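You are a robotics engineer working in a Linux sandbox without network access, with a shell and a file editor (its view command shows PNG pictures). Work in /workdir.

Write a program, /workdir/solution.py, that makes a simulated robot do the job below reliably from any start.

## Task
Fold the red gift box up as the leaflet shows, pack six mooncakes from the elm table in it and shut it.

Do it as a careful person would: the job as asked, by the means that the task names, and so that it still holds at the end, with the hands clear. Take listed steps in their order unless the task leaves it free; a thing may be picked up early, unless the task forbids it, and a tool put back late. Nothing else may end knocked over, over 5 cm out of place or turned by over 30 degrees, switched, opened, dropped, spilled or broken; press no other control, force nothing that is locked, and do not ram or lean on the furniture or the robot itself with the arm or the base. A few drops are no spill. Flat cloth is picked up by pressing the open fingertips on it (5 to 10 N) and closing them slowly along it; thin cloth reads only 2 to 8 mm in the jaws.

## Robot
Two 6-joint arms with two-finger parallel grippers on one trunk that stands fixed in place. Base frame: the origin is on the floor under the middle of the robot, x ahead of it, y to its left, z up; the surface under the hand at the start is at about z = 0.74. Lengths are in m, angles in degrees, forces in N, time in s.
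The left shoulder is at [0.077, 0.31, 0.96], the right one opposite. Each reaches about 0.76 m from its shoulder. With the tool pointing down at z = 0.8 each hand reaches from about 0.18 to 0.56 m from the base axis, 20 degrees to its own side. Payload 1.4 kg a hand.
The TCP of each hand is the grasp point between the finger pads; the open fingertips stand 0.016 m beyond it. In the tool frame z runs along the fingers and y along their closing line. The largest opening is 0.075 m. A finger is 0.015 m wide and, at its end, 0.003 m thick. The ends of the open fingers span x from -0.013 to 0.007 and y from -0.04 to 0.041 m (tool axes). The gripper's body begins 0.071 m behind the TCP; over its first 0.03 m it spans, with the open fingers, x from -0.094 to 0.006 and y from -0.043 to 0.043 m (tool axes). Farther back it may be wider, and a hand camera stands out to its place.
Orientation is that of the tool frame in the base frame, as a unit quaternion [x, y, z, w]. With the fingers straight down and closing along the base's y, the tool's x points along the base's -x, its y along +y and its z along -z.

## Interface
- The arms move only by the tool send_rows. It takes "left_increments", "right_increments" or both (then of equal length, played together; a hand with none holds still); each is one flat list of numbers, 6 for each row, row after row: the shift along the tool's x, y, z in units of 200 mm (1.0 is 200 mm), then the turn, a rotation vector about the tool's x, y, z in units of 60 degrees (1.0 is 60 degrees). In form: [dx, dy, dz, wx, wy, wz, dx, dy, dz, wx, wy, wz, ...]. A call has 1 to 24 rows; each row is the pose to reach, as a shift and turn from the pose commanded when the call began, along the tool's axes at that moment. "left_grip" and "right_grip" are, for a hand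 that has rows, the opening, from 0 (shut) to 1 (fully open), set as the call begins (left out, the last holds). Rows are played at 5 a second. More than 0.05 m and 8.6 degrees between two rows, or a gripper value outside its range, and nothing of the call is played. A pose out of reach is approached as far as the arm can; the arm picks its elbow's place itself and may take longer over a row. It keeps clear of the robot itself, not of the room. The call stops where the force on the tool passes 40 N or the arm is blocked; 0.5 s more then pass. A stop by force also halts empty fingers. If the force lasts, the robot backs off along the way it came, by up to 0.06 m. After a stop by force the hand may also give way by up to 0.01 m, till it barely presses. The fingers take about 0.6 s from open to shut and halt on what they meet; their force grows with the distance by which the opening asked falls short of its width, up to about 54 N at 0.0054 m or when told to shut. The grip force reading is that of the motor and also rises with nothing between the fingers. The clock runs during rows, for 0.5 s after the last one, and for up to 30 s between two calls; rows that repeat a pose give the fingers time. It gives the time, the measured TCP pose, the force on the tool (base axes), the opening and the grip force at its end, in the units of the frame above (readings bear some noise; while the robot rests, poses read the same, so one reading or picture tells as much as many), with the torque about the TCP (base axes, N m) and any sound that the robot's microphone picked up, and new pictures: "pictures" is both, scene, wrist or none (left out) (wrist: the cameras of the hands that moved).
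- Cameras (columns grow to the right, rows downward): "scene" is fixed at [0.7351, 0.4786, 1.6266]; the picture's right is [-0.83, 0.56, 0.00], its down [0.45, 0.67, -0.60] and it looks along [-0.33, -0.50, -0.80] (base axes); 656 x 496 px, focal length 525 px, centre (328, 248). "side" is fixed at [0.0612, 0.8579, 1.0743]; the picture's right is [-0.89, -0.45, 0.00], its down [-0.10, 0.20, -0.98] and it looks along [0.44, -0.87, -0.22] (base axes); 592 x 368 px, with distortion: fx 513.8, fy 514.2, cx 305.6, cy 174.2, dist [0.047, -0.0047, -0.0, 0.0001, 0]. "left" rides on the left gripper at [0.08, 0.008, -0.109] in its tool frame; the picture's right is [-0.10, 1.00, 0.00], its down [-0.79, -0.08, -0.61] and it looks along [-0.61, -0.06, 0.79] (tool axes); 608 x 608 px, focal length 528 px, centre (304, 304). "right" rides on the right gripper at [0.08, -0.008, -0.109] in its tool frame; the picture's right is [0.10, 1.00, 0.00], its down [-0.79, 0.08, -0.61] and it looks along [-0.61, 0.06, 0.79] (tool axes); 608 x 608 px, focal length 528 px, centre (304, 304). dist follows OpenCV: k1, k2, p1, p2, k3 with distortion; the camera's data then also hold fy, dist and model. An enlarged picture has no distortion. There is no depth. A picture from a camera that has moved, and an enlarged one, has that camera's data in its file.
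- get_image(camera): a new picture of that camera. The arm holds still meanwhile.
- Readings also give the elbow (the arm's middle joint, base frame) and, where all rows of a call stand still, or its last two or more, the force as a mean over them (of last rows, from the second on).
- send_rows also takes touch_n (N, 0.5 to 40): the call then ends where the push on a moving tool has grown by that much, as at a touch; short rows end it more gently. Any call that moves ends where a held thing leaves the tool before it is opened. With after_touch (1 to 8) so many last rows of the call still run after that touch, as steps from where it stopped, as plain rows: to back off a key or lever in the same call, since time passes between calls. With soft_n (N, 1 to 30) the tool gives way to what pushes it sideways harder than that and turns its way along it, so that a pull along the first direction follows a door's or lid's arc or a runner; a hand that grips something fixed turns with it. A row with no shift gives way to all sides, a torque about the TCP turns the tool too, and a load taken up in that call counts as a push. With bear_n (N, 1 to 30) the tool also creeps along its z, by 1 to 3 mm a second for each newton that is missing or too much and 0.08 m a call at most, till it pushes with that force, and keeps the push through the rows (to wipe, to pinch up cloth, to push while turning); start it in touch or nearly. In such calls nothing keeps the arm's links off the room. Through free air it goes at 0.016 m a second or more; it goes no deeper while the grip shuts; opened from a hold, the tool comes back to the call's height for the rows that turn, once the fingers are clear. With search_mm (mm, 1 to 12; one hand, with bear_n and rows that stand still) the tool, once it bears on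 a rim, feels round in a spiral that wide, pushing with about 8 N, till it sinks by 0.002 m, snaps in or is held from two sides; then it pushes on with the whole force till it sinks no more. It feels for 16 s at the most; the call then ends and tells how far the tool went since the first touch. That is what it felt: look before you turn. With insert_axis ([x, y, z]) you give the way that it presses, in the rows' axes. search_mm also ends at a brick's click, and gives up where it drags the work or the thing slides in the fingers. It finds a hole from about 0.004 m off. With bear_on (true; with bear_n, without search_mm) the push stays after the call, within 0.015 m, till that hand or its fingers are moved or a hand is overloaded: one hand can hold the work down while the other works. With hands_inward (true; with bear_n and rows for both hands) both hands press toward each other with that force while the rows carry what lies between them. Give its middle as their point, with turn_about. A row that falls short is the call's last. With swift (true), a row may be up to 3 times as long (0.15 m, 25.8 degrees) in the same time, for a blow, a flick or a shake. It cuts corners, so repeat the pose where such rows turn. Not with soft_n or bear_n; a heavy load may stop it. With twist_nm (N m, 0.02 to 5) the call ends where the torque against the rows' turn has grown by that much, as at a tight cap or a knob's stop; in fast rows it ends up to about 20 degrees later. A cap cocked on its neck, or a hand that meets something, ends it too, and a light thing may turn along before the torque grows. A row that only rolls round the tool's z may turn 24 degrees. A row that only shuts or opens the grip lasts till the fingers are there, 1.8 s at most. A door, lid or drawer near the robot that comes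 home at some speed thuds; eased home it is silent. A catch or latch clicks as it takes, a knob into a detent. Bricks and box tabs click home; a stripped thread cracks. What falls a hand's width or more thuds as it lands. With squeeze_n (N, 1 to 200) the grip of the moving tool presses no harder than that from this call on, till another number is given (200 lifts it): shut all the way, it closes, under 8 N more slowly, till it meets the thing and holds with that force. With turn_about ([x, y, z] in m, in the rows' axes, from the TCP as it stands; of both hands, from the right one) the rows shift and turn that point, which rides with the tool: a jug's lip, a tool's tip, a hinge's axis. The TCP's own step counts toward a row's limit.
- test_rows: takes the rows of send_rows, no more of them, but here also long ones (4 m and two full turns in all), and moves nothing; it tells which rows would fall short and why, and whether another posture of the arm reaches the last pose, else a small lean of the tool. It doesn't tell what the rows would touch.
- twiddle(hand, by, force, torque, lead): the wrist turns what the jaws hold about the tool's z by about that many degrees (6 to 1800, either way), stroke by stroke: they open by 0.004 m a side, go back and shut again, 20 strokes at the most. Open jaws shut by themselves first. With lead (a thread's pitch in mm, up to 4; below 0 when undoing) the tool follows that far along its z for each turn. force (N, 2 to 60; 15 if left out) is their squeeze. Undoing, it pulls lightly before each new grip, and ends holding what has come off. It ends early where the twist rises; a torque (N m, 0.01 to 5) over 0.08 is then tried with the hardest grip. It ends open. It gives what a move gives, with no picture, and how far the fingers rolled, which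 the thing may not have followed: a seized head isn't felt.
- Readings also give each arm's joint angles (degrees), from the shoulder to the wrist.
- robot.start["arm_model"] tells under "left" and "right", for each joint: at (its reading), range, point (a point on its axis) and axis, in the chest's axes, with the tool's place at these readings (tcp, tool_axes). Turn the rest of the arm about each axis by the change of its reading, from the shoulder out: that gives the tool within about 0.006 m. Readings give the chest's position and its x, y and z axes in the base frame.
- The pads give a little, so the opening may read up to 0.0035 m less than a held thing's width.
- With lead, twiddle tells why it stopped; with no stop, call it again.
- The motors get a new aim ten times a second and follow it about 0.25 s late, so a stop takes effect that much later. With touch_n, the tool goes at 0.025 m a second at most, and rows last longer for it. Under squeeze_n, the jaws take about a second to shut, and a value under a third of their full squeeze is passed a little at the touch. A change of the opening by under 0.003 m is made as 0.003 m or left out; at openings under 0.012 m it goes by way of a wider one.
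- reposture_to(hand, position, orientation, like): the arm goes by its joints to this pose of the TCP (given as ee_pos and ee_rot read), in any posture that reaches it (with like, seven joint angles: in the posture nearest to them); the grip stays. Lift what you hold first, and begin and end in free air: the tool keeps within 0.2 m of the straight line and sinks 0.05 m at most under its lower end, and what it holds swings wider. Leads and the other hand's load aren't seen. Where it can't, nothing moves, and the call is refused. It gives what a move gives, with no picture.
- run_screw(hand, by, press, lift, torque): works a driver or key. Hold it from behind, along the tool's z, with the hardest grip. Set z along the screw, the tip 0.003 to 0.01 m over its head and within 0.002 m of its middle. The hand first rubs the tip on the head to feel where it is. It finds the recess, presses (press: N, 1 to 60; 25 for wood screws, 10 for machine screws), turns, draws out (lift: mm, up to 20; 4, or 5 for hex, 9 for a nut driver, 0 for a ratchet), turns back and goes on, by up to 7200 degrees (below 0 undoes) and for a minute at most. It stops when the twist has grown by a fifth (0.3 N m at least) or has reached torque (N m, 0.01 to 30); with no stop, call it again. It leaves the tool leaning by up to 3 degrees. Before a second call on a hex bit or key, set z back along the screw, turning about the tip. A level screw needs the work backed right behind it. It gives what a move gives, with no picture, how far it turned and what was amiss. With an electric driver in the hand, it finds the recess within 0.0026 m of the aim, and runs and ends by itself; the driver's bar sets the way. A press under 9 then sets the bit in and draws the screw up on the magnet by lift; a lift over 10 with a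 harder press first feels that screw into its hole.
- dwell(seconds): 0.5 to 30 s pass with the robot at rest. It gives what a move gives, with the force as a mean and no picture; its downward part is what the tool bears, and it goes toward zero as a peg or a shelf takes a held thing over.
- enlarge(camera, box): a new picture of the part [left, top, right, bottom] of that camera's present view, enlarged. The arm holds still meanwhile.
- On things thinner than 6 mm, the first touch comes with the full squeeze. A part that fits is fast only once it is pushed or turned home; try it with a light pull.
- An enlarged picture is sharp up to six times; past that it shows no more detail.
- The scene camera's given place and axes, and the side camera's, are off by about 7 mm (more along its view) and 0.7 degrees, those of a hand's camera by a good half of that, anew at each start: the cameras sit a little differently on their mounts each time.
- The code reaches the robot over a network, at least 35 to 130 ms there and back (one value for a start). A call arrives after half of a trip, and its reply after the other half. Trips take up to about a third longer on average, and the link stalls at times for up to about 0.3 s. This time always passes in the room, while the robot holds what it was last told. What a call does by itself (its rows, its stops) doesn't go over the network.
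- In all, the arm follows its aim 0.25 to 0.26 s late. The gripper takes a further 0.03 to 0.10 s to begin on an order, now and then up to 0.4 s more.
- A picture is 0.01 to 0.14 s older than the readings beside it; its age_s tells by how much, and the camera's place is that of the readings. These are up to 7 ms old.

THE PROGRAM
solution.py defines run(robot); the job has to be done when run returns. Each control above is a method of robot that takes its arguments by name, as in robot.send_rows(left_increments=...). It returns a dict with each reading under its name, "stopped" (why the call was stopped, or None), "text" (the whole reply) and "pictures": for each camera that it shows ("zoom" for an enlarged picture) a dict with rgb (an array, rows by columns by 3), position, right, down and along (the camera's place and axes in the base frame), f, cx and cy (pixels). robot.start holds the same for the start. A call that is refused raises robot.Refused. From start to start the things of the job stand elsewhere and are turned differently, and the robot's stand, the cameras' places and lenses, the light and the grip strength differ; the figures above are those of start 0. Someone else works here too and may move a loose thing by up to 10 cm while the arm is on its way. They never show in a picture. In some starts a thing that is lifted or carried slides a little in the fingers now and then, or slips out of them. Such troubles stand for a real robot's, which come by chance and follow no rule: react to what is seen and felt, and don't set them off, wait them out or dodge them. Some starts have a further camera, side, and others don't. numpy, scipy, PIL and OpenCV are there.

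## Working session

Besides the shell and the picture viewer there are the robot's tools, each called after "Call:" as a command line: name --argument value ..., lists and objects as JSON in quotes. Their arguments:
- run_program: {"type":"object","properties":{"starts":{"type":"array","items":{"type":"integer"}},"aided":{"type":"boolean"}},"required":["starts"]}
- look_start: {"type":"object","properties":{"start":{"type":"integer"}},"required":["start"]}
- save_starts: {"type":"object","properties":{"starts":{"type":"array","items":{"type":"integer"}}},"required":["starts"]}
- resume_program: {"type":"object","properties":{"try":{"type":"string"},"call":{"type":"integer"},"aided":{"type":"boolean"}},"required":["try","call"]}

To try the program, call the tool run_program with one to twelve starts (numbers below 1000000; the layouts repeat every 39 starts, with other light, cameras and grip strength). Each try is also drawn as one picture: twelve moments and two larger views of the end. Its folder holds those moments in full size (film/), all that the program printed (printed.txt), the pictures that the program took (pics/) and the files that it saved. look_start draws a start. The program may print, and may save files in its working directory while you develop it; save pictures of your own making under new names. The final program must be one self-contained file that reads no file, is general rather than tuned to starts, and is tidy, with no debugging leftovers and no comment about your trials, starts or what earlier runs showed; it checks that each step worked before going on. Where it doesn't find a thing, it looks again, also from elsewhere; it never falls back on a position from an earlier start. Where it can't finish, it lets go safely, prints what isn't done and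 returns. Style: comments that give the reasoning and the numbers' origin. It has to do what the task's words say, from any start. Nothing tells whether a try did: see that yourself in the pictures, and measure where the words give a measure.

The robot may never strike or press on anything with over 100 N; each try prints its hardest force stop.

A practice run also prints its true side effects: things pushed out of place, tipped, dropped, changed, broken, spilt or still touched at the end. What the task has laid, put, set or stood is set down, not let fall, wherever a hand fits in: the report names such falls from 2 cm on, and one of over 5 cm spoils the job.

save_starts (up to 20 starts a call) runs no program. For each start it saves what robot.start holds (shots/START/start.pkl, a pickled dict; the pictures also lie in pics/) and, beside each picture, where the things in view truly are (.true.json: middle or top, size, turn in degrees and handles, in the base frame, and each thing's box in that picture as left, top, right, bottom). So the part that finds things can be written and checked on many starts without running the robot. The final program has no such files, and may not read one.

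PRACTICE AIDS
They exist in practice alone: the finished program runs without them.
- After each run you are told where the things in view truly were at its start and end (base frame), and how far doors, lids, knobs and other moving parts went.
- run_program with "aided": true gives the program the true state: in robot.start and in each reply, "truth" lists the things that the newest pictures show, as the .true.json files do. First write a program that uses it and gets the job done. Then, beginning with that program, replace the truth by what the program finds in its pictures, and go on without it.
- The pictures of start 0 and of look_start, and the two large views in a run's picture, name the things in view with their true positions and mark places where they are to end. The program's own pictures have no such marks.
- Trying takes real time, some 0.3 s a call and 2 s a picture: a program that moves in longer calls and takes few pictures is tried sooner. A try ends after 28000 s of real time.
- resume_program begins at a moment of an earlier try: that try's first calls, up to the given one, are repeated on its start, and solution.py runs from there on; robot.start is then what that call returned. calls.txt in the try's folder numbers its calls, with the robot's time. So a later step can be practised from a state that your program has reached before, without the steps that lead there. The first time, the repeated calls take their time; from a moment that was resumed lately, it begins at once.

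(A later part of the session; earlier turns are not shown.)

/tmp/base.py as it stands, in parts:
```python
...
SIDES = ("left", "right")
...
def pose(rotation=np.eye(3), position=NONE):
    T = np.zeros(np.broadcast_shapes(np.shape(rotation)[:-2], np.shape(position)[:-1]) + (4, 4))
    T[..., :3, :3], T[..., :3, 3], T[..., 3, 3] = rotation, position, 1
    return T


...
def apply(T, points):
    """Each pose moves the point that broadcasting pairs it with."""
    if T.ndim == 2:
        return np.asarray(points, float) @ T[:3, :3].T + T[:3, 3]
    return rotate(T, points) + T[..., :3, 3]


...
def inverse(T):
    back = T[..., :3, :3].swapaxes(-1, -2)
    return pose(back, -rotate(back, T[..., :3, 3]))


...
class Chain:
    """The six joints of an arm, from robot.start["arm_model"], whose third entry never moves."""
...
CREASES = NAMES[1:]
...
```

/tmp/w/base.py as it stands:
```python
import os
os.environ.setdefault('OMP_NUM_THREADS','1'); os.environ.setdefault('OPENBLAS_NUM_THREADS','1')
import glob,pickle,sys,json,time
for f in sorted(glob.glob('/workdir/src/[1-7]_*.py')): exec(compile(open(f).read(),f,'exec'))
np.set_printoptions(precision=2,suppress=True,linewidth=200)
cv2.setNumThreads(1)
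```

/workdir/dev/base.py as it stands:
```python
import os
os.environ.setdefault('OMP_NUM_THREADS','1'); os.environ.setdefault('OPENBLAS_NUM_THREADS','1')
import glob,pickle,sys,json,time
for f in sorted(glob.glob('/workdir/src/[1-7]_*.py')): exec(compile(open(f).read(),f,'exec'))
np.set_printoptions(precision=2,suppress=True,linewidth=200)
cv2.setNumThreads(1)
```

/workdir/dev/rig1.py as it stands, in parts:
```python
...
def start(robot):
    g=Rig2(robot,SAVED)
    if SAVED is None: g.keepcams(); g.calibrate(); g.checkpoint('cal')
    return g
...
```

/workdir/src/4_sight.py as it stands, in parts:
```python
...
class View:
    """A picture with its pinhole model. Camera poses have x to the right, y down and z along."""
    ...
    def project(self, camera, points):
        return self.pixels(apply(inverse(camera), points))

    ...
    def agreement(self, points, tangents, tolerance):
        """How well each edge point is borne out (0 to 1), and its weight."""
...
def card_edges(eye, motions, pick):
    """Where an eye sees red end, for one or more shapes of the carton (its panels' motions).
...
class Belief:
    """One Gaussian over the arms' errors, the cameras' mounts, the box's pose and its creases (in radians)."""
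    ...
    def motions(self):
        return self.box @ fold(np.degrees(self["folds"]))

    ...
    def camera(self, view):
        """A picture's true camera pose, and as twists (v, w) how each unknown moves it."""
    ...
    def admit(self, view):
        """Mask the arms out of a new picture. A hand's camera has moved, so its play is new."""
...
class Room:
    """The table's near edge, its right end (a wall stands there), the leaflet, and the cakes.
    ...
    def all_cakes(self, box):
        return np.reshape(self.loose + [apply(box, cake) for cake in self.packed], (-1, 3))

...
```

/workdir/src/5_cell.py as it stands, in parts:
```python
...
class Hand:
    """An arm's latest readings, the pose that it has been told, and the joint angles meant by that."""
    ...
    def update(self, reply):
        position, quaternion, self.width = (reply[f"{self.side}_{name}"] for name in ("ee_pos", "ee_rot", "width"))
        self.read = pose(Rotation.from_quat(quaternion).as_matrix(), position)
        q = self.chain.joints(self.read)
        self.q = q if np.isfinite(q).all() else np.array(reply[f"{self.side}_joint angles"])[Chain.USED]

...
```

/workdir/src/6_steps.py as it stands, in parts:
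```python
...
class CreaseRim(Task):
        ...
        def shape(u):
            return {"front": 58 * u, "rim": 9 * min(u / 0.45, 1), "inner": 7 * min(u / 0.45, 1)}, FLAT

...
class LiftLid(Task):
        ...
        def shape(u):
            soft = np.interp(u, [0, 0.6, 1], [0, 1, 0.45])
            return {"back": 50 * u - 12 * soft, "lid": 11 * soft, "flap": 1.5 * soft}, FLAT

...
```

Call:
run_program --starts '[32,3,4,23,30,35]' --aided true

```text
start 32: the program ran to its end; ended at 183 s after 92 calls; force stops 0; side effects: none; picture: runs/091_start32/film.png
truly, at the start (base frame, m): red gift box middle [0.422, 0.037, 0.741], turned -179.0 degrees; mooncake middle [0.487, -0.297, 0.753], turned -10.0 degrees; red gift box inside top [0.422, 0.035, 0.743], turned -179.0 degrees; mooncake middle [0.638, -0.2, 0.753], turned 44.0 degrees; mooncake middle [0.501, 0.286, 0.753], turned -73.0 degrees; mooncake middle [0.642, 0.145, 0.753], turned 20.0 degrees; mooncake middle [0.407, -0.313, 0.753], turned -39.0 degrees; mooncake middle [0.353, 0.274, 0.753], turned -104.0 degrees; red gift box right lid wing middle [0.317, -0.152, 0.741], turned to 0.0 degrees (shut 90.0, open 0.0); red gift box right back ear middle [0.306, -0.059, 0.741], turned to 0.0 degrees (shut 90.0, open 0.0); red gift box lid middle [0.425, -0.147, 0.741], turned to 0.0 degrees (shut 90.0, open 0.0); red gift box back wall middle [0.423, -0.058, 0.741], turned to -0.0 degrees (shut 90.0, open 0.0); red gift box right side middle [0.305, 0.035, 0.741], turned to 0.0 degrees (shut 90.0, open 0.0); red gift box lid flap middle [0.426, -0.233, 0.741], turned to 0.0 degrees (shut 90.0, open 0.0); green lead middle [0.393, 0.445, 0.742]; wide green plug middle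 [0.372, 0.559, 0.744], turned -107.0 degrees
truly, at the end (base frame, m): red gift box middle [0.442, 0.066, 0.742], turned 163.0 degrees; mooncake middle [0.487, -0.297, 0.753], turned -10.0 degrees; red gift box inside top [0.441, 0.065, 0.743], turned 163.0 degrees; mooncake middle [0.638, -0.2, 0.753], turned 44.0 degrees; mooncake middle [0.501, 0.286, 0.753], turned -73.0 degrees; mooncake middle [0.642, 0.145, 0.753], turned 20.0 degrees; mooncake middle [0.407, -0.313, 0.753], turned -39.0 degrees; mooncake middle [0.353, 0.274, 0.753], turned -104.0 degrees; red gift box right front ear middle [0.376, 0.188, 0.762], turned to -1.0 degrees (shut 90.0, open 0.0); red gift box lid flap middle [0.361, -0.191, 0.742], turned to 0.0 degrees (shut 90.0, open 0.0); red gift box right side middle [0.348, 0.096, 0.762], turned to 83.9 degrees (shut 90.0, open 0.0); red gift box right lid wing middle [0.283, -0.08, 0.742], turned to 0.2 degrees (shut 90.0, open 0.0); red gift box lid middle [0.387, -0.109, 0.741], turned to 0.1 degrees (shut 90.0, open 0.0); green lead middle [0.393, 0.445, 0.742]; red gift box wall top middle [0.477, 0.18, 0.742], turned to 0.0 degrees (shut 90.0, open 0.0); red gift box inner wall middle [0.484, 0.202, 0.742], turned to -0.0 degrees (shut 90.0, open 0.0)
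truly, parts that move: red gift box right lid wing turns from 90 (shut) to 0 (open) degrees: 0 at the start, 0 to 0.2 on the way, 0.2 at the end; red gift box right back ear turns from 90 (shut) to 0 (open) degrees: 0 at the start, -13.2 to 0 on the way, -0.9 at the end; red gift box lid turns from 90 (shut) to 0 (open) degrees: 0 at the start, 0 to 0.1 on the way, 0.1 at the end; red gift box back wall turns from 90 (shut) to 0 (open) degrees: -0 at the start, -0.5 to 3.6 on the way, -0.1 at the end; red gift box right side turns from 90 (shut) to 0 (open) degrees: 0 at the start, 0 to 142.2 on the way, 83.9 at the end; red gift box lid flap turns from 90 (shut) to 0 (open) degrees: 0 at the start, 0 to 0 on the way, 0 at the end; red gift box right front ear turns from 90 (shut) to 0 (open) degrees: 0 at the start, -12.9 to 0 on the way, -1 at the end; red gift box inner wall turns from 90 (shut) to 0 (open) degrees: 0 at the start, 0 to 0 on the way, -0 at the end

start 3: the program ran to its end; ended at 191 s after 91 calls; force stops 0; side effects: none; picture: runs/091_start3/film.png
truly, at the start (base frame, m): red gift box middle [0.36, -0.035, 0.741], turned -168.0 degrees; mooncake middle [0.397, -0.413, 0.753], turned 9.0 degrees; red gift box inside top [0.361, -0.036, 0.743], turned -168.0 degrees; mooncake middle [0.271, -0.362, 0.753], turned -62.0 degrees; mooncake middle [0.478, -0.385, 0.753], turned 19.0 degrees; mooncake middle [0.269, 0.192, 0.753], turned -98.0 degrees; mooncake middle [0.347, 0.198, 0.753], turned -50.0 degrees; mooncake middle [0.532, 0.181, 0.753], turned -4.0 degrees; red gift box right lid wing middle [0.294, -0.24, 0.741], turned to 0.0 degrees (shut 90.0, open 0.0); red gift box lid middle [0.398, -0.215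, 0.741], turned to 0.0 degrees (shut 90.0, open 0.0); red gift box right back ear middle [0.265, -0.151, 0.741], turned to 0.0 degrees (shut 90.0, open 0.0); red gift box lid flap middle [0.416, -0.298, 0.741], turned to 0.0 degrees (shut 90.0, open 0.0); red gift box right front ear middle [0.226, 0.036, 0.741], turned to 0.0 degrees (shut 90.0, open 0.0); red gift box back wall middle [0.38, -0.127, 0.741], turned to -0.0 degrees (shut 90.0, open 0.0); red gift box front wall middle [0.341, 0.058, 0.741], turned to -0.0 degrees (shut 90.0, open 0.0); red gift box wall top middle [0.336, 0.081, 0.741], turned to -0.0 degrees (shut 90.0, open 0.0)
truly, at the end (base frame, m): red gift box middle [0.358, -0.026, 0.742], turned -176.0 degrees; mooncake middle [0.397, -0.413, 0.753], turned 9.0 degrees; red gift box inside top [0.358, -0.028, 0.743], turned -176.0 degrees; mooncake middle [0.271, -0.362, 0.753], turned -62.0 degrees; mooncake middle [0.478, -0.385, 0.753], turned 19.0 degrees; mooncake middle [0.269, 0.192, 0.753], turned -98.0 degrees; mooncake middle [0.347, 0.198, 0.753], turned -50.0 degrees; mooncake middle [0.532, 0.181, 0.753], turned -4.0 degrees; red gift box right lid wing middle [0.264, -0.22, 0.745], turned to 0.0 degrees (shut 90.0, open 0.0); red gift box right front ear middle [0.251, 0.063, 0.762], turned to -6.0 degrees (shut 90.0, open 0.0); red gift box right back ear middle [0.264, -0.126, 0.762], turned to -6.5 degrees (shut 90.0, open 0.0); red gift box lid middle [0.37, -0.21, 0.745], turned to -0.8 degrees (shut 90.0, open 0.0); red gift box lid flap middle [0.376, -0.295, 0.747], turned to 0.1 degrees (shut 90.0, open 0.0); red gift box inner wall middle [0.349, 0.116, 0.742], turned to -0.0 degrees (shut 90.0, open 0.0); red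 gift box wall top middle [0.35, 0.093, 0.742], turned to 0.0 degrees (shut 90.0, open 0.0); red gift box front wall middle [0.352, 0.069, 0.742], turned to -0.0 degrees (shut 90.0, open 0.0)
truly, parts that move: red gift box right lid wing turns from 90 (shut) to 0 (open) degrees: 0 at the start, 0 to 0 on the way, 0 at the end; red gift box lid turns from 90 (shut) to 0 (open) degrees: 0 at the start, -1.3 to 1.9 on the way, -0.8 at the end; red gift box right back ear turns from 90 (shut) to 0 (open) degrees: 0 at the start, -18.1 to 0 on the way, -6.5 at the end; red gift box lid flap turns from 90 (shut) to 0 (open) degrees: 0 at the start, 0 to 0.1 on the way, 0.1 at the end; red gift box right front ear turns from 90 (shut) to 0 (open) degrees: 0 at the start, -17.7 to 0 on the way, -6 at the end; red gift box back wall turns from 90 (shut) to 0 (open) degrees: -0 at the start, -0 to 15.7 on the way, 2.2 at the end; red gift box front wall turns from 90 (shut) to 0 (open) degrees: -0 at the start, -0 to 1.9 on the way, -0 at the end; red gift box wall top turns from 90 (shut) to 0 (open) degrees: -0 at the start, -0 to -0 on the way, 0 at the end
('side', -1): the left jaws don't hold what they should

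start 4: the program ran to its end; ended at 152 s after 74 calls; force stops 0; side effects: none; picture: runs/091_start4/film.png
truly, at the start (base frame, m): red gift box middle [0.331, -0.004, 0.741], turned -150.0 degrees; mooncake middle [0.464, 0.241, 0.753], turned 18.0 degrees; red gift box inside top [0.332, -0.005, 0.743], turned -150.0 degrees; mooncake middle [0.394, -0.388, 0.753], turned -14.0 degrees; mooncake middle [0.318, 0.231, 0.753], turned -89.0 degrees; mooncake middle [0.323, -0.401, 0.753], turned -1.0 degrees; mooncake middle [0.256, -0.248, 0.753], turned -44.0 degrees; mooncake middle [0.386, 0.26, 0.753], turned -10.0 degrees; red gift box wall top middle [0.272, 0.099, 0.741], turned to -0.0 degrees (shut 90.0, open 0.0); red gift box inner wall middle [0.261, 0.12, 0.741], turned to 0.0 degrees (shut 90.0, open 0.0); red gift box front wall middle [0.284, 0.079, 0.741], turned to -0.0 degrees (shut 90.0, open 0.0); red gift box left front ear middle [0.385, 0.138, 0.741], turned to 0.0 degrees (shut 90.0, open 0.0); red gift box right back ear middle [0.277, -0.143, 0.741], turned to 0.0 degrees (shut 90.0, open 0.0); red gift box back wall middle [0.379, -0.086, 0.741], turned to -0.0 degrees (shut 90.0, open 0.0); red gift box right lid wing middle [0.332, -0.219, 0.741], turned to 0.0 degrees (shut 90.0, open 0.0); red gift box right side middle [0.23, -0.062, 0.741], turned to 0.0 degrees (shut 90.0, open 0.0)
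truly, at the end (base frame, m): red gift box middle [0.38, 0.001, 0.742], turned -166.0 degrees; mooncake middle [0.464, 0.241, 0.753], turned 18.0 degrees; red gift box inside top [0.38, -0.001, 0.743], turned -166.0 degrees; mooncake middle [0.394, -0.388, 0.753], turned -14.0 degrees; mooncake middle [0.318, 0.231, 0.753], turned -89.0 degrees; mooncake middle [0.323, -0.401, 0.753], turned -1.0 degrees; mooncake middle [0.256, -0.248, 0.753], turned -44.0 degrees; mooncake middle [0.386, 0.26, 0.753], turned -10.0 degrees; red gift box right lid wing middle [0.319, -0.206, 0.742], turned to 0.0 degrees (shut 90.0, open 0.0); red gift box right back ear middle [0.304, -0.114, 0.762], turned to -6.0 degrees (shut 90.0, open 0.0); green lead middle [0.293, 0.395, 0.742]; red gift box inner wall middle [0.347, 0.139, 0.743], turned to 0.0 degrees (shut 90.0, open 0.0); red gift box right front ear middle [0.26, 0.071, 0.762], turned to -5.5 degrees (shut 90.0, open 0.0); red gift box wall top middle [0.352, 0.116, 0.742], turned to 0.0 degrees (shut 90.0, open 0.0); yellow lead middle [0.373, 0.395, 0.742]; red gift box lid middle [0.423, -0.178, 0.742], turned to 0.0 degrees (shut 90.0, open 0.0)
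truly, parts that move: red gift box wall top turns from 90 (shut) to 0 (open) degrees: -0 at the start, -0 to -0 on the way, 0 at the end; red gift box inner wall turns from 90 (shut) to 0 (open) degrees: 0 at the start, 0 to 0 on the way, 0 at the end; red gift box front wall turns from 90 (shut) to 0 (open) degrees: -0 at the start, -0 to 2.9 on the way, 0.9 at the end; red gift box left front ear turns from 90 (shut) to 0 (open) degrees: 0 at the start, 0 to 1.3 on the way, 1.3 at the end; red gift box right back ear turns from 90 (shut) to 0 (open) degrees: 0 at the start, -17.5 to 0 on the way, -6 at the end; red gift box back wall turns from 90 (shut) to 0 (open) degrees: -0 at the start, -0.7 to 14.2 on the way, -0.1 at the end; red gift box right lid wing turns from 90 (shut) to 0 (open) degrees: 0 at the start, 0 to 0 on the way, 0 at the end; red gift box right side turns from 90 (shut) to 0 (open) degrees: 0 at the start, 0 to 143.7 on the way, 85.3 at the end

start 23: the program ran to its end; ended at 210 s after 97 calls; force stops 0; side effects: none; picture: runs/091_start23/film.png
truly, at the start (base frame, m): red gift box middle [0.395, 0.015, 0.741], turned -178.0 degrees; mooncake middle [0.535, 0.204, 0.753], turned 13.0 degrees; red gift box inside top [0.395, 0.014, 0.743], turned -178.0 degrees; mooncake middle [0.427, -0.329, 0.753], turned -3.0 degrees; mooncake middle [0.36, 0.245, 0.753], turned -59.0 degrees; mooncake middle [0.456, 0.286, 0.753], turned -50.0 degrees; mooncake middle [0.345, -0.336, 0.753], turned -62.0 degrees; mooncake middle [0.599, -0.279, 0.753], turned 54.0 degrees; red gift box right lid wing middle [0.294, -0.175, 0.741], turned to 0.0 degrees (shut 90.0, open 0.0); red gift box right back ear middle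 [0.281, -0.082, 0.741], turned to 0.0 degrees (shut 90.0, open 0.0); red gift box lid middle [0.401, -0.169, 0.741], turned to 0.0 degrees (shut 90.0, open 0.0); red gift box right front ear middle [0.276, 0.108, 0.741], turned to 0.0 degrees (shut 90.0, open 0.0); red gift box back wall middle [0.398, -0.08, 0.741], turned to -0.0 degrees (shut 90.0, open 0.0); red gift box right side middle [0.278, 0.012, 0.741], turned to 0.0 degrees (shut 90.0, open 0.0); red gift box lid flap middle [0.403, -0.254, 0.741], turned to 0.0 degrees (shut 90.0, open 0.0); red gift box front wall middle [0.393, 0.11, 0.741], turned to -0.0 degrees (shut 90.0, open 0.0)
truly, at the end (base frame, m): red gift box middle [0.407, 0.014, 0.742], turned -179.0 degrees; mooncake middle [0.535, 0.204, 0.753], turned 13.0 degrees; red gift box inside top [0.407, 0.012, 0.743], turned -179.0 degrees; mooncake middle [0.427, -0.33, 0.753], turned -5.0 degrees; mooncake middle [0.36, 0.245, 0.753], turned -59.0 degrees; mooncake middle [0.456, 0.286, 0.753], turned -50.0 degrees; mooncake middle [0.345, -0.336, 0.753], turned -62.0 degrees; mooncake middle [0.6, -0.282, 0.753], turned 54.0 degrees; red gift box right lid wing middle [0.304, -0.175, 0.742], turned to 0.1 degrees (shut 90.0, open 0.0); red gift box right front ear middle [0.306, 0.108, 0.762], turned to -1.0 degrees (shut 90.0, open 0.0); red gift box lid flap middle [0.413, -0.255, 0.742], turned to 0.0 degrees (shut 90.0, open 0.0); red gift box lid middle [0.411, -0.17, 0.742], turned to 0.0 degrees (shut 90.0, open 0.0); red gift box right back ear middle [0.333, -0.06, 0.765], turned to 86.7 degrees (shut 90.0, open 0.0); red gift box inner wall middle [0.405, 0.156, 0.741], turned to 0.1 degrees (shut 90.0, open 0.0); red gift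 box wall top middle [0.405, 0.133, 0.742], turned to -0.1 degrees (shut 90.0, open 0.0); green lead middle [0.343, 0.445, 0.742]
truly, parts that move: red gift box right lid wing turns from 90 (shut) to 0 (open) degrees: 0 at the start, 0 to 0.1 on the way, 0.1 at the end; red gift box right back ear turns from 90 (shut) to 0 (open) degrees: 0 at the start, -5.8 to 146.2 on the way, 86.7 at the end; red gift box lid turns from 90 (shut) to 0 (open) degrees: 0 at the start, 0 to 2.6 on the way, 0 at the end; red gift box right front ear turns from 90 (shut) to 0 (open) degrees: 0 at the start, -5.6 to 0 on the way, -1 at the end; red gift box back wall turns from 90 (shut) to 0 (open) degrees: -0 at the start, -0.7 to 14.8 on the way, -0 at the end; red gift box right side turns from 90 (shut) to 0 (open) degrees: 0 at the start, 0 to 138.3 on the way, 82.1 at the end; red gift box lid flap turns from 90 (shut) to 0 (open) degrees: 0 at the start, 0 to 0 on the way, 0 at the end; red gift box front wall turns from 90 (shut) to 0 (open) degrees: -0 at the start, -0.6 to 1.1 on the way, 0 at the end

start 30: the program ran to its end; ended at 192 s after 90 calls; force stops 0; side effects: none; picture: runs/091_start30/film.png
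truly, at the start (base frame, m): red gift box middle [0.402, -0.026, 0.741], turned 150.0 degrees; mooncake middle [0.268, 0.15, 0.753], turned -78.0 degrees; red gift box inside top [0.401, -0.028, 0.743], turned 150.0 degrees; mooncake middle [0.641, -0.33, 0.753], turned 11.0 degrees; mooncake middle [0.54, 0.173, 0.753], turned 30.0 degrees; mooncake middle [0.41, -0.345, 0.753], turned -31.0 degrees; mooncake middle [0.498, -0.226, 0.753], turned -49.0 degrees; mooncake middle [0.452, 0.232, 0.753], turned -69.0 degrees; small green plug middle [0.364, 0.507, 0.744], turned 88.0 degrees; wide green plug middle [0.322, 0.509, 0.744], turned -107.0 degrees; wide yellow plug middle [0.402, 0.509, 0.744], turned -21.0 degrees; red gift box lid middle [0.309, -0.185, 0.741], turned to 0.0 degrees (shut 90.0, open 0.0); red gift box lid flap middle [0.267, -0.259, 0.741], turned to 0.0 degrees (shut 90.0, open 0.0); red gift box left lid wing middle [0.401, -0.242, 0.741], turned to 0.0 degrees (shut 90.0, open 0.0); pocket torch middle [0.518, 0.514, 0.804], turned -90.0 degrees; small yellow plug middle [0.444, 0.507, 0.744], turned 83.0 degrees
truly, at the end (base frame, m): red gift box middle [0.39, -0.009, 0.742], turned 162.0 degrees; mooncake middle [0.268, 0.15, 0.753], turned -78.0 degrees; red gift box inside top [0.389, -0.011, 0.743], turned 162.0 degrees; mooncake middle [0.641, -0.33, 0.753], turned 11.0 degrees; mooncake middle [0.54, 0.173, 0.753], turned 30.0 degrees; mooncake middle [0.41, -0.345, 0.753], turned -31.0 degrees; mooncake middle [0.498, -0.226, 0.753], turned -49.0 degrees; mooncake middle [0.452, 0.232, 0.753], turned -69.0 degrees; red gift box lid middle [0.333, -0.185, 0.742], turned to -0.1 degrees (shut 90.0, open 0.0); red gift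 box lid flap middle [0.307, -0.266, 0.742], turned to 0.0 degrees (shut 90.0, open 0.0); red gift box right back ear middle [0.296, -0.055, 0.764], turned to 86.8 degrees (shut 90.0, open 0.0); red gift box right lid wing middle [0.23, -0.154, 0.742], turned to 0.0 degrees (shut 90.0, open 0.0); red gift box back wall middle [0.36, -0.1, 0.742], turned to 0.0 degrees (shut 90.0, open 0.0); red gift box right front ear middle [0.325, 0.113, 0.762], turned to -1.0 degrees (shut 90.0, open 0.0); red gift box left lid wing middle [0.434, -0.221, 0.742], turned to 1.4 degrees (shut 90.0, open 0.0); red gift box left back ear middle [0.47, -0.134, 0.75], turned to 0.9 degrees (shut 90.0, open 0.0)
truly, parts that move: red gift box lid turns from 90 (shut) to 0 (open) degrees: 0 at the start, -0.1 to 2.7 on the way, -0.1 at the end; red gift box lid flap turns from 90 (shut) to 0 (open) degrees: 0 at the start, 0 to 0 on the way, 0 at the end; red gift box left lid wing turns from 90 (shut) to 0 (open) degrees: 0 at the start, 0 to 7.2 on the way, 1.4 at the end; red gift box back wall turns from 90 (shut) to 0 (open) degrees: -0 at the start, -0.1 to 14.6 on the way, 0 at the end; red gift box right front ear turns from 90 (shut) to 0 (open) degrees: 0 at the start, -13.5 to 0 on the way, -1 at the end; red gift box right lid wing turns from 90 (shut) to 0 (open) degrees: 0 at the start, 0 to 0 on the way, 0 at the end; red gift box left back ear turns from 90 (shut) to 0 (open) degrees: 0 at the start, 0 to 0.9 on the way, 0.9 at the end; red gift box right back ear turns from 90 (shut) to 0 (open) degrees: 0 at the start, -13.8 to 146.7 on the way, 86.8 at the end

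start 35: the program ran to its end; ended at 195 s after 95 calls; force stops 0; side effects: none; picture: runs/091_start35/film.png
truly, at the start (base frame, m): red gift box middle [0.393, -0.033, 0.741], turned 178.0 degrees; mooncake middle [0.403, 0.214, 0.753], turned -48.0 degrees; red gift box inside top [0.393, -0.035, 0.743], turned 178.0 degrees; mooncake middle [0.507, -0.387, 0.753], turned 57.0 degrees; mooncake middle [0.426, -0.385, 0.753], turned -23.0 degrees; mooncake middle [0.323, -0.387, 0.753], turned -72.0 degrees; mooncake middle [0.512, 0.265, 0.753], turned 8.0 degrees; mooncake middle [0.283, 0.226, 0.753], turned -116.0 degrees; red gift box right back ear middle [0.273, -0.123, 0.741], turned to 0.0 degrees (shut 90.0, open 0.0); red gift box right lid wing middle [0.279, -0.216, 0.741], turned to 0.0 degrees (shut 90.0, open 0.0); red gift box right front ear middle [0.28, 0.068, 0.741], turned to 0.0 degrees (shut 90.0, open 0.0); red gift box back wall middle [0.39, -0.128, 0.741], turned to -0.0 degrees (shut 90.0, open 0.0); red gift box lid middle [0.387, -0.217, 0.741], turned to 0.0 degrees (shut 90.0, open 0.0); red gift box right side middle [0.276, -0.029, 0.741], turned to 0.0 degrees (shut 90.0, open 0.0); red gift box wall top middle [0.398, 0.086, 0.741], turned to -0.0 degrees (shut 90.0, open 0.0); red gift box front wall middle [0.397, 0.062, 0.741], turned to -0.0 degrees (shut 90.0, open 0.0)
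truly, at the end (base frame, m): red gift box middle [0.406, -0.039, 0.742], turned 178.0 degrees; mooncake middle [0.403, 0.214, 0.753], turned -48.0 degrees; red gift box inside top [0.406, -0.041, 0.743], turned 178.0 degrees; mooncake middle [0.507, -0.389, 0.753], turned 54.0 degrees; mooncake middle [0.426, -0.385, 0.753], turned -23.0 degrees; mooncake middle [0.323, -0.387, 0.753], turned -72.0 degrees; mooncake middle [0.512, 0.265, 0.753], turned 8.0 degrees; mooncake middle [0.283, 0.226, 0.753], turned -116.0 degrees; red gift box right lid wing middle [0.292, -0.222, 0.742], turned to 0.1 degrees (shut 90.0, open 0.0); red gift box lid middle [0.4, -0.223, 0.741], turned to 0.0 degrees (shut 90.0, open 0.0); red gift box lid flap middle [0.396, -0.308, 0.741], turned to 0.0 degrees (shut 90.0, open 0.0); red gift box right back ear middle [0.327, -0.108, 0.765], turned to 86.8 degrees (shut 90.0, open 0.0); red gift box back wall middle [0.403, -0.134, 0.742], turned to -0.0 degrees (shut 90.0, open 0.0); green lead middle [0.343, 0.395, 0.742]; red gift box right front ear middle [0.31, 0.061, 0.762], turned to -1.0 degrees (shut 90.0, open 0.0); red gift box left lid wing middle [0.507, -0.23, 0.742], turned to 1.4 degrees (shut 90.0, open 0.0)
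truly, parts that move: red gift box right back ear turns from 90 (shut) to 0 (open) degrees: 0 at the start, -6.9 to 146.1 on the way, 86.8 at the end; red gift box right lid wing turns from 90 (shut) to 0 (open) degrees: 0 at the start, 0 to 0.1 on the way, 0.1 at the end; red gift box right front ear turns from 90 (shut) to 0 (open) degrees: 0 at the start, -6.9 to 0 on the way, -1 at the end; red gift box back wall turns from 90 (shut) to 0 (open) degrees: -0 at the start, -1 to 14.8 on the way, -0 at the end; red gift box lid turns from 90 (shut) to 0 (open) degrees: 0 at the start, -0.1 to 2.8 on the way, 0 at the end; red gift box right side turns from 90 (shut) to 0 (open) degrees: 0 at the start, 0 to 137.6 on the way, 81.4 at the end; red gift box wall top turns from 90 (shut) to 0 (open) degrees: -0 at the start, -0 to 0.2 on the way, 0.1 at the end; red gift box front wall turns from 90 (shut) to 0 (open) degrees: -0 at the start, -0 to 1.6 on the way, -0 at the end
```

```bash
cd /workdir; cat > dev/o.sh <<'EOF'
#!/bin/bash
# o.sh RUNPREFIX [tail lines]
cd /workdir; for d in $(ls -d runs/$1* | sort -V); do echo "=== $d"; tail -n ${2:-200} $d/out.txt | cut -c1-${3:-200}; done
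EOF
chmod +x dev/o.sh; dev/o.sh 091
```

```text
=== runs/091_start3
  calibrate@19 t=26 v10 8.5s B(0.360,-0.038,192)  | err(1,3,0.2)   cakes 7+0
Drag@19 1.00 left (-0.05, 0, 5, 90, 0) (0.2, 0, 5, 225, 0) -> (0.36,-0.03,172) [real 72 cpu 14]
  look@28 t=51 v3 3.0s B(0.359,-0.030,184)  | err(2,3,-0.2)   cakes 6+0
RaiseSides@28 0.68 left ((30, 30), 147, 0, -30, 1) (0.045, 35, 270, 0)  [real 124 cpu 19]
  look@55 t=114 v3 4.5s B(0.366,-0.027,184) sN85 sF25 feN-6 beN-6 wF2 | err(3,2,-0.1)   cakes 7+0
sF@55 0.98 left (147, 0, 20, -1)   [real 299 cpu 25]
   call 63 stopped in row 3 (left hand): the held thing left the tool; the commanded pose is now the measured one  
  TROUBLE@65 the left jaws don't hold what they should in ['do:1661', 'take_side:1500', 'pinch:1129']
  look@71 t=146 v3 2.9s B(0.350,-0.028,184) sN85 sF33 feN-6 beN-6 | err(4,3,0.3)   cakes 7+0
sF@71 0.93 left (147, 0, 35, -1)   [real 371 cpu 28]
   call 76 stopped in row 3 (left hand): the held thing left the tool; the commanded pose is now the measured one  
   call 80 stopped in row 3 (left hand): the held thing left the tool; the commanded pose is now the measured one  
  look@91 t=191 v3 3.6s B(0.355,-0.028,184) ba2 sN85 sF87 feN-6 feF-11 beN-6 beF-12 | err(3,2,-0.1)   cakes 7+0
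STOP before ('back ear', 1)
[sim 191 calls 91 real 481 cpu 33]
=== runs/091_start4
  calibrate@19 t=25 v10 8.7s B(0.331,-0.004,210)  | err(-0,0,0.2)   cakes 7+0
Drag@19 1.02 left (-0.095, 0, 5, 270, 180) (0.2, 0, 5, 180, 0) -> (0.39,0.00,188) [real 69 cpu 14]
  look@29 t=52 v3 3.1s B(0.352,-0.006,201)  | err(3,-0,0.6)   cakes 10+0
Drag@29 1.03 left (-0.05, 0, 5, 225, 180) (0.2, 0, 5, 180, 0) -> (0.39,0.00,188) [real 127 cpu 21]
  look@38 t=72 v3 3.1s B(0.368,-0.002,196)  | err(4,-0,0.4) in-5 ri+6  cakes 10+0
Drag@38 1.03 left (-0.05, 0, 5, 135, 0) (0.2, 0, 5, 180, 0) -> (0.39,0.00,188) [real 169 cpu 27]
  look@47 t=89 v3 3.2s B(0.375,0.000,194)  | err(4,-0,-0.1) in-5 ri+5  cakes 10+0
RaiseSides@47 0.63 left ((38, 22), 147, 0.03, -30, 1) (0.045, 35, 270, 0)  [real 208 cpu 32]
  look@74 t=152 v3 2.9s B(0.375,0.000,194) sN85 sF24 feN-6 beN-6 wF3 | err(5,-1,-0.2) ri+5  cakes 9+0
STOP before ('side', -1)
[sim 152 calls 74 real 377 cpu 36]
=== runs/091_start23
  calibrate@19 t=28 v10 8.8s B(0.390,0.011,181)  | err(5,3,-0.9)   cakes 8+0
RaiseSides@19 0.48 left ((38, 22), 115, 0, -30, 1) (0.045, 5, 210, -90)  [real 75 cpu 12]
  look@47 t=94 v3 2.0s B(0.394,0.015,181) sN63 sF28 wF3 | err(5,4,-0.4)   cakes 9+0
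sN@47 0.66 right (140, 0, 35, -1)   [real 243 cpu 15]
  look@62 t=126 v3 2.3s B(0.392,0.016,181) sN82 sF28 wF3 | err(6,3,-0.4) in-4 ri+6  cakes 9+0
sF@62 0.97 left (147, 0, 20, -1)   [real 328 cpu 19]
   call 70 stopped in row 3 (left hand): the held thing left the tool; the commanded pose is now the measured one  
  look@81 t=172 v3 1.3s B(0.403,0.010,181) sN82 sF88 feF-12 beF-13 | err(5,4,-0.1)   cakes 9+0
beN@81 0.90 right (12, 1, 18) (-0.135, 30, 60, 0)  [real 447 cpu 21]
  look@97 t=209 v3 1.2s B(0.401,0.010,181) sN82 sF88 feF-12 beN87 beF-13 | err(6,4,-0.3)   cakes 9+0
STOP before ('back ear', -1)
[sim 209 calls 97 real 549 cpu 23]
=== runs/091_start30
  calibrate@19 t=42 v10 13.6s B(0.412,-0.023,151)  | err(-7,-8,0.5)   cakes 7+0
RaiseSides@19 0.56 left ((30, 30), 115, -0.03, -30, 1) (0.045, 5, 270, 0)  [real 102 cpu 25]
  look@46 t=95 v3 3.4s B(0.413,-0.023,150) sN62 sF26 | err(-6,-7,0.8)   cakes 9+0
sN@46 0.98 right (147, 0, 20, -1)   [real 254 cpu 30]
  look@61 t=130 v3 3.7s B(0.413,-0.024,150) sN84 sF26 | err(-5,-7,0.9)   cakes 9+0
beN@61 0.50 left (0, 1, 0) (0.22, 30, 30, 180)  [real 343 cpu 34]
  look@77 t=170 v3 3.3s B(0.412,-0.023,150) sN84 sF26 beN87 | err(-4,-7,0.9)   cakes 9+0
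Carry@77 1.04 right (('side', 1), 0, 0, -1)  -> (0.39,0.00,164) [real 430 cpu 39]
  look@90 t=191 v3 2.6s B(0.396,-0.006,163) sN85 sF26 beN87 | err(-5,-5,0.7)   cakes 9+0
STOP before ('side', -1)
[sim 191 calls 90 real 477 cpu 43]
=== runs/091_start32
  calibrate@19 t=26 v10 8.4s B(0.420,0.037,181)  | err(2,-0,0.1)   cakes 9+0
RaiseSides@19 0.81 right ((38, 22), 115, 0, 30, -1) (-0.045, 35, 90, 0)  [real 62 cpu 11]
  look@46 t=83 v3 3.3s B(0.427,0.037,182) sN62 sF27 | err(1,-1,0.6) ri+5  cakes 9+0
Carry@46 1.04 left (('side', 1), 0, 0, 1)  -> (0.42,0.06,164) [real 222 cpu 17]
  look@59 t=105 v3 2.5s B(0.429,0.063,163) sN62 sF27 | err(3,0,0.4)   cakes 8+0
sN@59 0.93 right (147, 0, 35, -1)   [real 272 cpu 20]
  look@74 t=140 v3 3.4s B(0.426,0.064,163) sN84 sF27 | err(3,1,0.3) in-7 ri+10  cakes 9+0
sF@74 0.49 right (140, 0.045, -35, 1)   [real 361 cpu 24]
  look@92 t=183 v3 2.2s B(0.438,0.067,163) sN84 sF82 | err(4,-0,-0.1) ri+8 in-6  cakes 8+0
STOP before Carry
[sim 183 calls 92 real 464 cpu 30]
=== runs/091_start35
  calibrate@19 t=27 v10 8.7s B(0.394,-0.031,178)  | err(-1,-2,0.5)   cakes 7+0
RaiseSides@19 0.77 left ((38, 22), 115, 0, -30, 1) (0.045, 35, 270, 0)  [real 66 cpu 11]
  look@46 t=84 v3 2.8s B(0.398,-0.028,178) sN62 sF28 wF3 | err(-1,-1,0.7)   cakes 9+0
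sN@46 0.65 left (140, 0, -35, 1)   [real 226 cpu 16]
  look@61 t=116 v3 3.5s B(0.397,-0.028,177) sN82 sF25 wF3 | err(0,-1,0.4)   cakes 9+0
sF@61 0.93 left (147, 0, 35, -1)   [real 313 cpu 20]
  look@79 t=157 v3 2.1s B(0.407,-0.038,178) sN81 sF87 feF-12 beF-12 wF3 | err(0,-2,0.5)   cakes 9+0
beN@79 0.93 right (0, 1, 18) (-0.135, 0, 150, 0)  [real 406 cpu 23]
  look@95 t=194 v3 1.9s B(0.406,-0.037,178) sN81 sF87 feF-12 beN87 beF-12 | err(-0,-2,0.3)   cakes 8+0
STOP before ('back ear', -1)
[sim 194 calls 95 real 511 cpu 26]
```

```bash
cd /workdir; sed -n '/## sF@55/,/look@91/p' runs/091_start3/calls.log | cut -c1-170; sed -n '/## sF@62/,/look@81/p' runs/091_start23/calls.log | cut -c1-170;  sed -n '/## Drag@19/,/look@29/p' runs/091_start4/calls.log | cut -c1-170
```

```text
## sF@55 0.98 left (147, 0, 20, -1)   [real 299 cpu 25]
56 123 l[14] [-116.    2.   71.] w66 F[ 1. -2.  0.] B(-3,-2,0)   
57 123 get_image {'camera': 'left'} 
## glance ('left',) err(4,2,-0.2) ri+5 
58 126 l[11] [-121.    1.    3.] w66 F[-2.  1.  9.] B(-4,-2,0)   
59 127 l[3] [-112.    3.    4.] w40 F[-1.  0.  9.] B(-3,-2,0)   
60 128 l[3] [-112.    3.   12.] w21 F[ 1. -3. 10.] B(-1,-2,0) sF42  
61 129 l[3] [-113.    3.   12.] w21 F[-0. -1. 14.] B(-1,-2,0)   
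62 130 l[3] [-107.    4.   22.] w10 F[-1. -1. 14.] B(-1,-2,0) sF63  
63 132 l[3] [-97.   2.  29.] w6 F[0. 1. 0.] B(6,-3,1) sF72 stopped in row 3 (left hand): the held thing left the tool; the commanded pose is now the measured one 
##    call 63 stopped in row 3 (left hand): the held thing left the tool; the commanded pose is now the measured one  
64 134 l[1] [-100.    4.   28.] w9 F[-2.  1.  3.] B(9,-2,0) sF62  
65 140 l[4] [-100.    4.   27.] w9 F[-1.  1.  4.] B(9,-2,0)   
##   TROUBLE@65 the left jaws don't hold what they should in ['do:1661', 'take_side:1500', 'pinch:1129']
66 141 l[3] [-103.    4.   25.] w24 F[-1.  0.  1.] B(13,-2,0) sF33  
67 142 l[4] [-103.  -17.   77.] w24 F[-3.  2. -0.] B(13,-2,0)   
68 146 l[13] [  86. -285.  241.] w75 F[-2. -1.  2.] r[13] [120. 216. 240.] w75 F[-0.  0.  0.] B(13,-2,0)   
69 146 enlarge  
70 146 get_image {'camera': 'left'} 
71 146 get_image {'camera': 'right'} 
##   look@71 t=146 v3 2.9s B(0.350,-0.028,184) sN85 sF33 feN-6 beN-6 | err(4,3,0.3)   cakes 7+0
## sF@71 0.93 left (147, 0, 35, -1)   [real 371 cpu 28]
72 152 l[13] [-120.   -2.   69.] w66 F[ 0. -1.  0.] B(-4,-3,-0)   
73 152 get_image {'camera': 'left'} 
## glance ('left',) err(4,3,0.1) ri+6 
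74 156 l[12] [-118.    0.    5.] w66 F[-0. -1.  8.] B(-4,-2,-0)   
75 157 l[3] [-110.    0.    5.] w40 F[-1.  0.  9.] B(-3,-2,-0)   
76 158 l[3] [-108.    2.   18.] w19 F[-0. -1. -0.] B(3,-2,1) sF51 ba1 stopped in row 3 (left hand): the held thing left the tool; the commanded pose is now the measured o
##    call 76 stopped in row 3 (left hand): the held thing left the tool; the commanded pose is now the measured one  
77 159 l[2] [-108.    1.   15.] w19 F[ 0. -1. 12.] B(3,-2,1) sF50  
78 160 l[3] [-108.   -1.   13.] w19 F[ 1. -1. 14.] B(3,-2,1)   
79 162 l[3] [-101.    1.   21.] w10 F[ 0. -2. 15.] B(3,-2,1) sF66  
80 164 l[3] [-96.   3.  26.] w8 F[-1.  0.  1.] B(6,-2,-0) sF72 stopped in row 3 (left hand): the held thing left the tool; the commanded pose is now the measured one 
##    call 80 stopped in row 3 (left hand): the held thing left the tool; the commanded pose is now the measured one  
81 164 l[1] [-96.   3.  25.] w9 F[ 3. -1.  2.] B(6,-2,-0)   
82 171 l[4] [-96.   5.  26.] w2 F[-1. -1.  3.] B(-3,-1,-1) sF89  
83 174 l[10] [-84.   5.  16.] w3 F[-1.  0.  6.] B(-13,1,-0) sF144 feF-12 beF-12 fr0  
84 183 dwell {'seconds': 9} sN85 sF147 feF-26 beF-26
85 186 l[10] [-103.    3.   29.] w2 F[-1.  0. -0.] B(-9,-2,-0 t1) sF90  
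86 187 l[3] [-101.    2.   25.] w30 F[ 1. -1.  1.] B(-9,-2,-0) sF87  
87 188 l[3] [-99. -29.  59.] w30 F[-2.  1. -1.] B(-9,-2,-0)   
88 191 l[10] [  74. -214.  241.] w75 F[ 1.  1. -0.] r[10] [105. 214. 239.] w75 F[-0. -0. -0.] B(-9,-2,-0)   
89 191 enlarge  
90 191 get_image {'camera': 'left'} 
91 191 get_image {'camera': 'right'} 
##   look@91 t=191 v3 3.6s B(0.355,-0.028,184) ba2 sN85 sF87 feN-6 feF-11 beN-6 beF-12 | err(3,2,-0.1)   cakes 7+0
## sF@62 0.97 left (147, 0, 20, -1)   [real 328 cpu 19]
63 133 l[13] [-115.    2.   69.] w66 F[-0. -0.  0.] B(-6,-3,0) sF25 wF1  
64 133 get_image {'camera': 'left'} 
## glance ('left',) err(6,3,-0.5) ri+6 in-4 
65 136 l[11] [-120.    0.    4.] w66 F[ 3. -2.  7.] B(-6,-3,0)   
66 137 l[3] [-113.    0.    4.] w40 F[-2.  2.  7.] B(-3,-3,0)   
67 139 l[3] [-113.    2.   13.] w21 F[-3.  0. 11.] B(-2,-3,0) sF42  
68 140 l[3] [-113.    1.   13.] w21 F[ 0.  1. 12.] B(-2,-3,0)   
69 141 l[3] [-107.    2.   22.] w11 F[-1.  1. 13.] B(-2,-3,0) sF61  
70 143 l[3] [-98.   1.  28.] w9 F[-0.  0. -1.] B(7,-4,1) sF66 stopped in row 3 (left hand): the held thing left the tool; the commanded pose is now the measured one 
##    call 70 stopped in row 3 (left hand): the held thing left the tool; the commanded pose is now the measured one  
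71 144 l[1] [-98.   2.  26.] w9 F[ 6. -2.  3.] B(7,-4,1) sF64  
72 150 l[4] [-96.   4.  30.] w2 F[ 1. -0.  3.] B(-4,-2,0) sF89  
73 153 l[11] [-88.   7.  20.] w3 F[-1.  1.  6.] B(-22,1,0) sF142 feF-10 beF-10  
74 163 dwell {'seconds': 9} sN82 sF147 feF-27 beF-28
75 166 l[11] [-111.   10.   32.] w2 F[ 1. -1.  2.] B(-21,4,-1) sF92 feF-12 beF-13  
76 167 l[3] [-103.    6.   30.] w30 F[ 1. -0.  1.] B(-20,4,-1) sF88  
77 168 l[3] [-98. -16.  64.] w30 F[ 1. -1. -1.] B(-16,2,0)   
78 172 l[13] [ 128. -235.  238.] w75 F[-0. -1.  0.] B(-16,2,0)   
79 172 enlarge  
80 172 get_image {'camera': 'left'} 
81 172 get_image {'camera': 'right'} 
##   look@81 t=172 v3 1.3s B(0.403,0.010,181) sN82 sF88 feF-12 beF-13 | err(5,4,-0.1)   cakes 9+0
## Drag@19 1.02 left (-0.095, 0, 5, 270, 180) (0.2, 0, 5, 180, 0) -> (0.39,0.00,188) [real 69 cpu 14]
20 40 l[8] [  1. -94.  56.] w30 F[-0. -4.  1.] B(0,-0,-0)   
21 43 r[9] [ -0. 198.  53.] w30 F[-3.  0. -0.] B(0,-0,-0)   
22 43 get_image {'camera': 'left'} 
## glance ('left',) err(-0,0,0.2)  
23 46 l[8] [ -0. -92.   3.] w30 F[-2.  2.  6.] r[8] [ -1. 201.   0.] w30 F[-3. -1.  5.] B(0,-0,-0)   
24 48 l[10] [-87. -61.   2.] w30 F[ 3. -2.  5.] r[10] [ 25. 216.   0.] w30 F[-3.  0.  5.] B(-19,12,-10)   
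25 50 l[5] [-88. -62.  50.] w30 F[-1.  2. -1.] r[5] [ 25. 214.  50.] w30 F[-2.  1. -1.] B(-19,12,-10)   
26 52 l[10] [  44. -271.  240.] w75 F[ 1.  1. -1.] r[10] [170. 214. 239.] w75 F[ 0.  0. -0.] B(19,-1,5)   
27 52 enlarge  
28 52 get_image {'camera': 'left'} 
29 52 get_image {'camera': 'right'} 
##   look@29 t=52 v3 3.1s B(0.352,-0.006,201)  | err(3,-0,0.6)   cakes 10+0
```

```bash
cd /workdir; cat > dev/replay.py <<'EOF'
exec(open('/workdir/dev/base.py').read())
def sn(n): return n if isinstance(n,str) else ''.join(w[0] for w in n[0].split())+'NF'[n[1]<0]
AB={n:(n[:2] if isinstance(n,str) else sn(n)) for n in CREASES}
def fs(f): return ' '.join('%s%.0f'%(AB[n],f[n]) for n in CREASES if abs(f.get(n,0))>1.5)
def load(path):
    d=pickle.load(open(path,'rb')); start=d['start']; chest=pose(np.transpose(start["chest axes"]),start["chest position"])
    ch={s:Chain(start['arm_model'][s],chest) for s in SIDES}; views=[]
    for r in d['views']:
        hands={s:Hand(s,ch[s],start) for s in SIDES}
        for s in SIDES: vars(hands[s]).update(r['hands'][s])
        v=View(dict(r['picture'],rgb=cv2.imdecode(r['png'],1)),hands,r['name']); v.raw=r; views.append(v)
    def belief(k):
        b=Belief(); b.x,b.P=(a.copy() for a in d[k]); return b
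    room=Room(); vars(room).update(d['room'])
    return d,views,belief('before'),belief('after'),room
def draw(b,v,scale=1,room=None,crop=False):
    img=cv2.resize(v.rgb[...,::-1],None,fx=scale,fy=scale); cam=b.camera(v)[0]
    m=cv2.resize(v.free,None,fx=scale,fy=scale,interpolation=cv2.INTER_NEAREST)==0; img[m]=(img[m]*.7+np.array([60,0,0])).astype(np.uint8)
    _,pts,tg,shown=card_edges(cam[:3,3],b.motions(),slice(None))
    val,w=v.agreement(apply(inverse(cam),pts),tg@cam[:3,:3],.003)
    for p,s,a,ww in zip(v.project(cam,pts),shown,val,w):
        if s and ww>0 and abs(p).max()<2000: cv2.circle(img,tuple(((p+.5)*scale-.5).round().astype(int).tolist()),2,(0,255,0) if a>.4 else (255,255,0),-1)
    if room:
        for c in room.all_cakes(b.box):
            p=v.project(cam,c)
            if abs(p).max()<2000: cv2.drawMarker(img,tuple((p*scale).astype(int).tolist()),(255,0,255),cv2.MARKER_CROSS,14,2)
    return img
def sheet(imgs,name,cols=3,size=600):
    imgs=[cv2.resize(i,None,fx=size/max(i.shape[:2]),fy=size/max(i.shape[:2]),interpolation=cv2.INTER_AREA) for i in imgs]
    imgs=[np.pad(i,((0,size-i.shape[0]),(0,size-i.shape[1]),(0,0))) for i in imgs]; imgs+=[0*imgs[0]]*(-len(imgs)%cols)
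    cv2.imwrite('/workdir/view/'+name,np.vstack([np.hstack(imgs[k:k+cols]) for k in range(0,len(imgs),cols)]))
def find(run,n): return glob.glob('/workdir/runs/%s/rec/%04d_*'%(run,int(n)))[0]
if __name__=='__main__':
    imgs=[]
    for n in sys.argv[2:]:
        d,views,b0,b1,room=load(find(sys.argv[1],n)); print(n,d['task'],'before',fs(b0.folds),'\n after',fs(b1.folds),'\n truth',fs(views[-1].raw['truth']['now']))
        for v in views:
            x=b1.x.copy(),b1.P.copy(); b1.admit(v); b1.x,b1.P=x
            imgs.append(draw(b1,v,1,room))
    sheet(imgs,'a.png',min(3,len(imgs)))
EOF
python3 dev/replay.py 091_start30 61
```

```text
61 ('side', 1) before ri-2 in3 sN85 sF97 wF2 
 after ri-4 in6 sN85 sF98 feN-2 feF7 wF2 
 truth sN84 sF26
```

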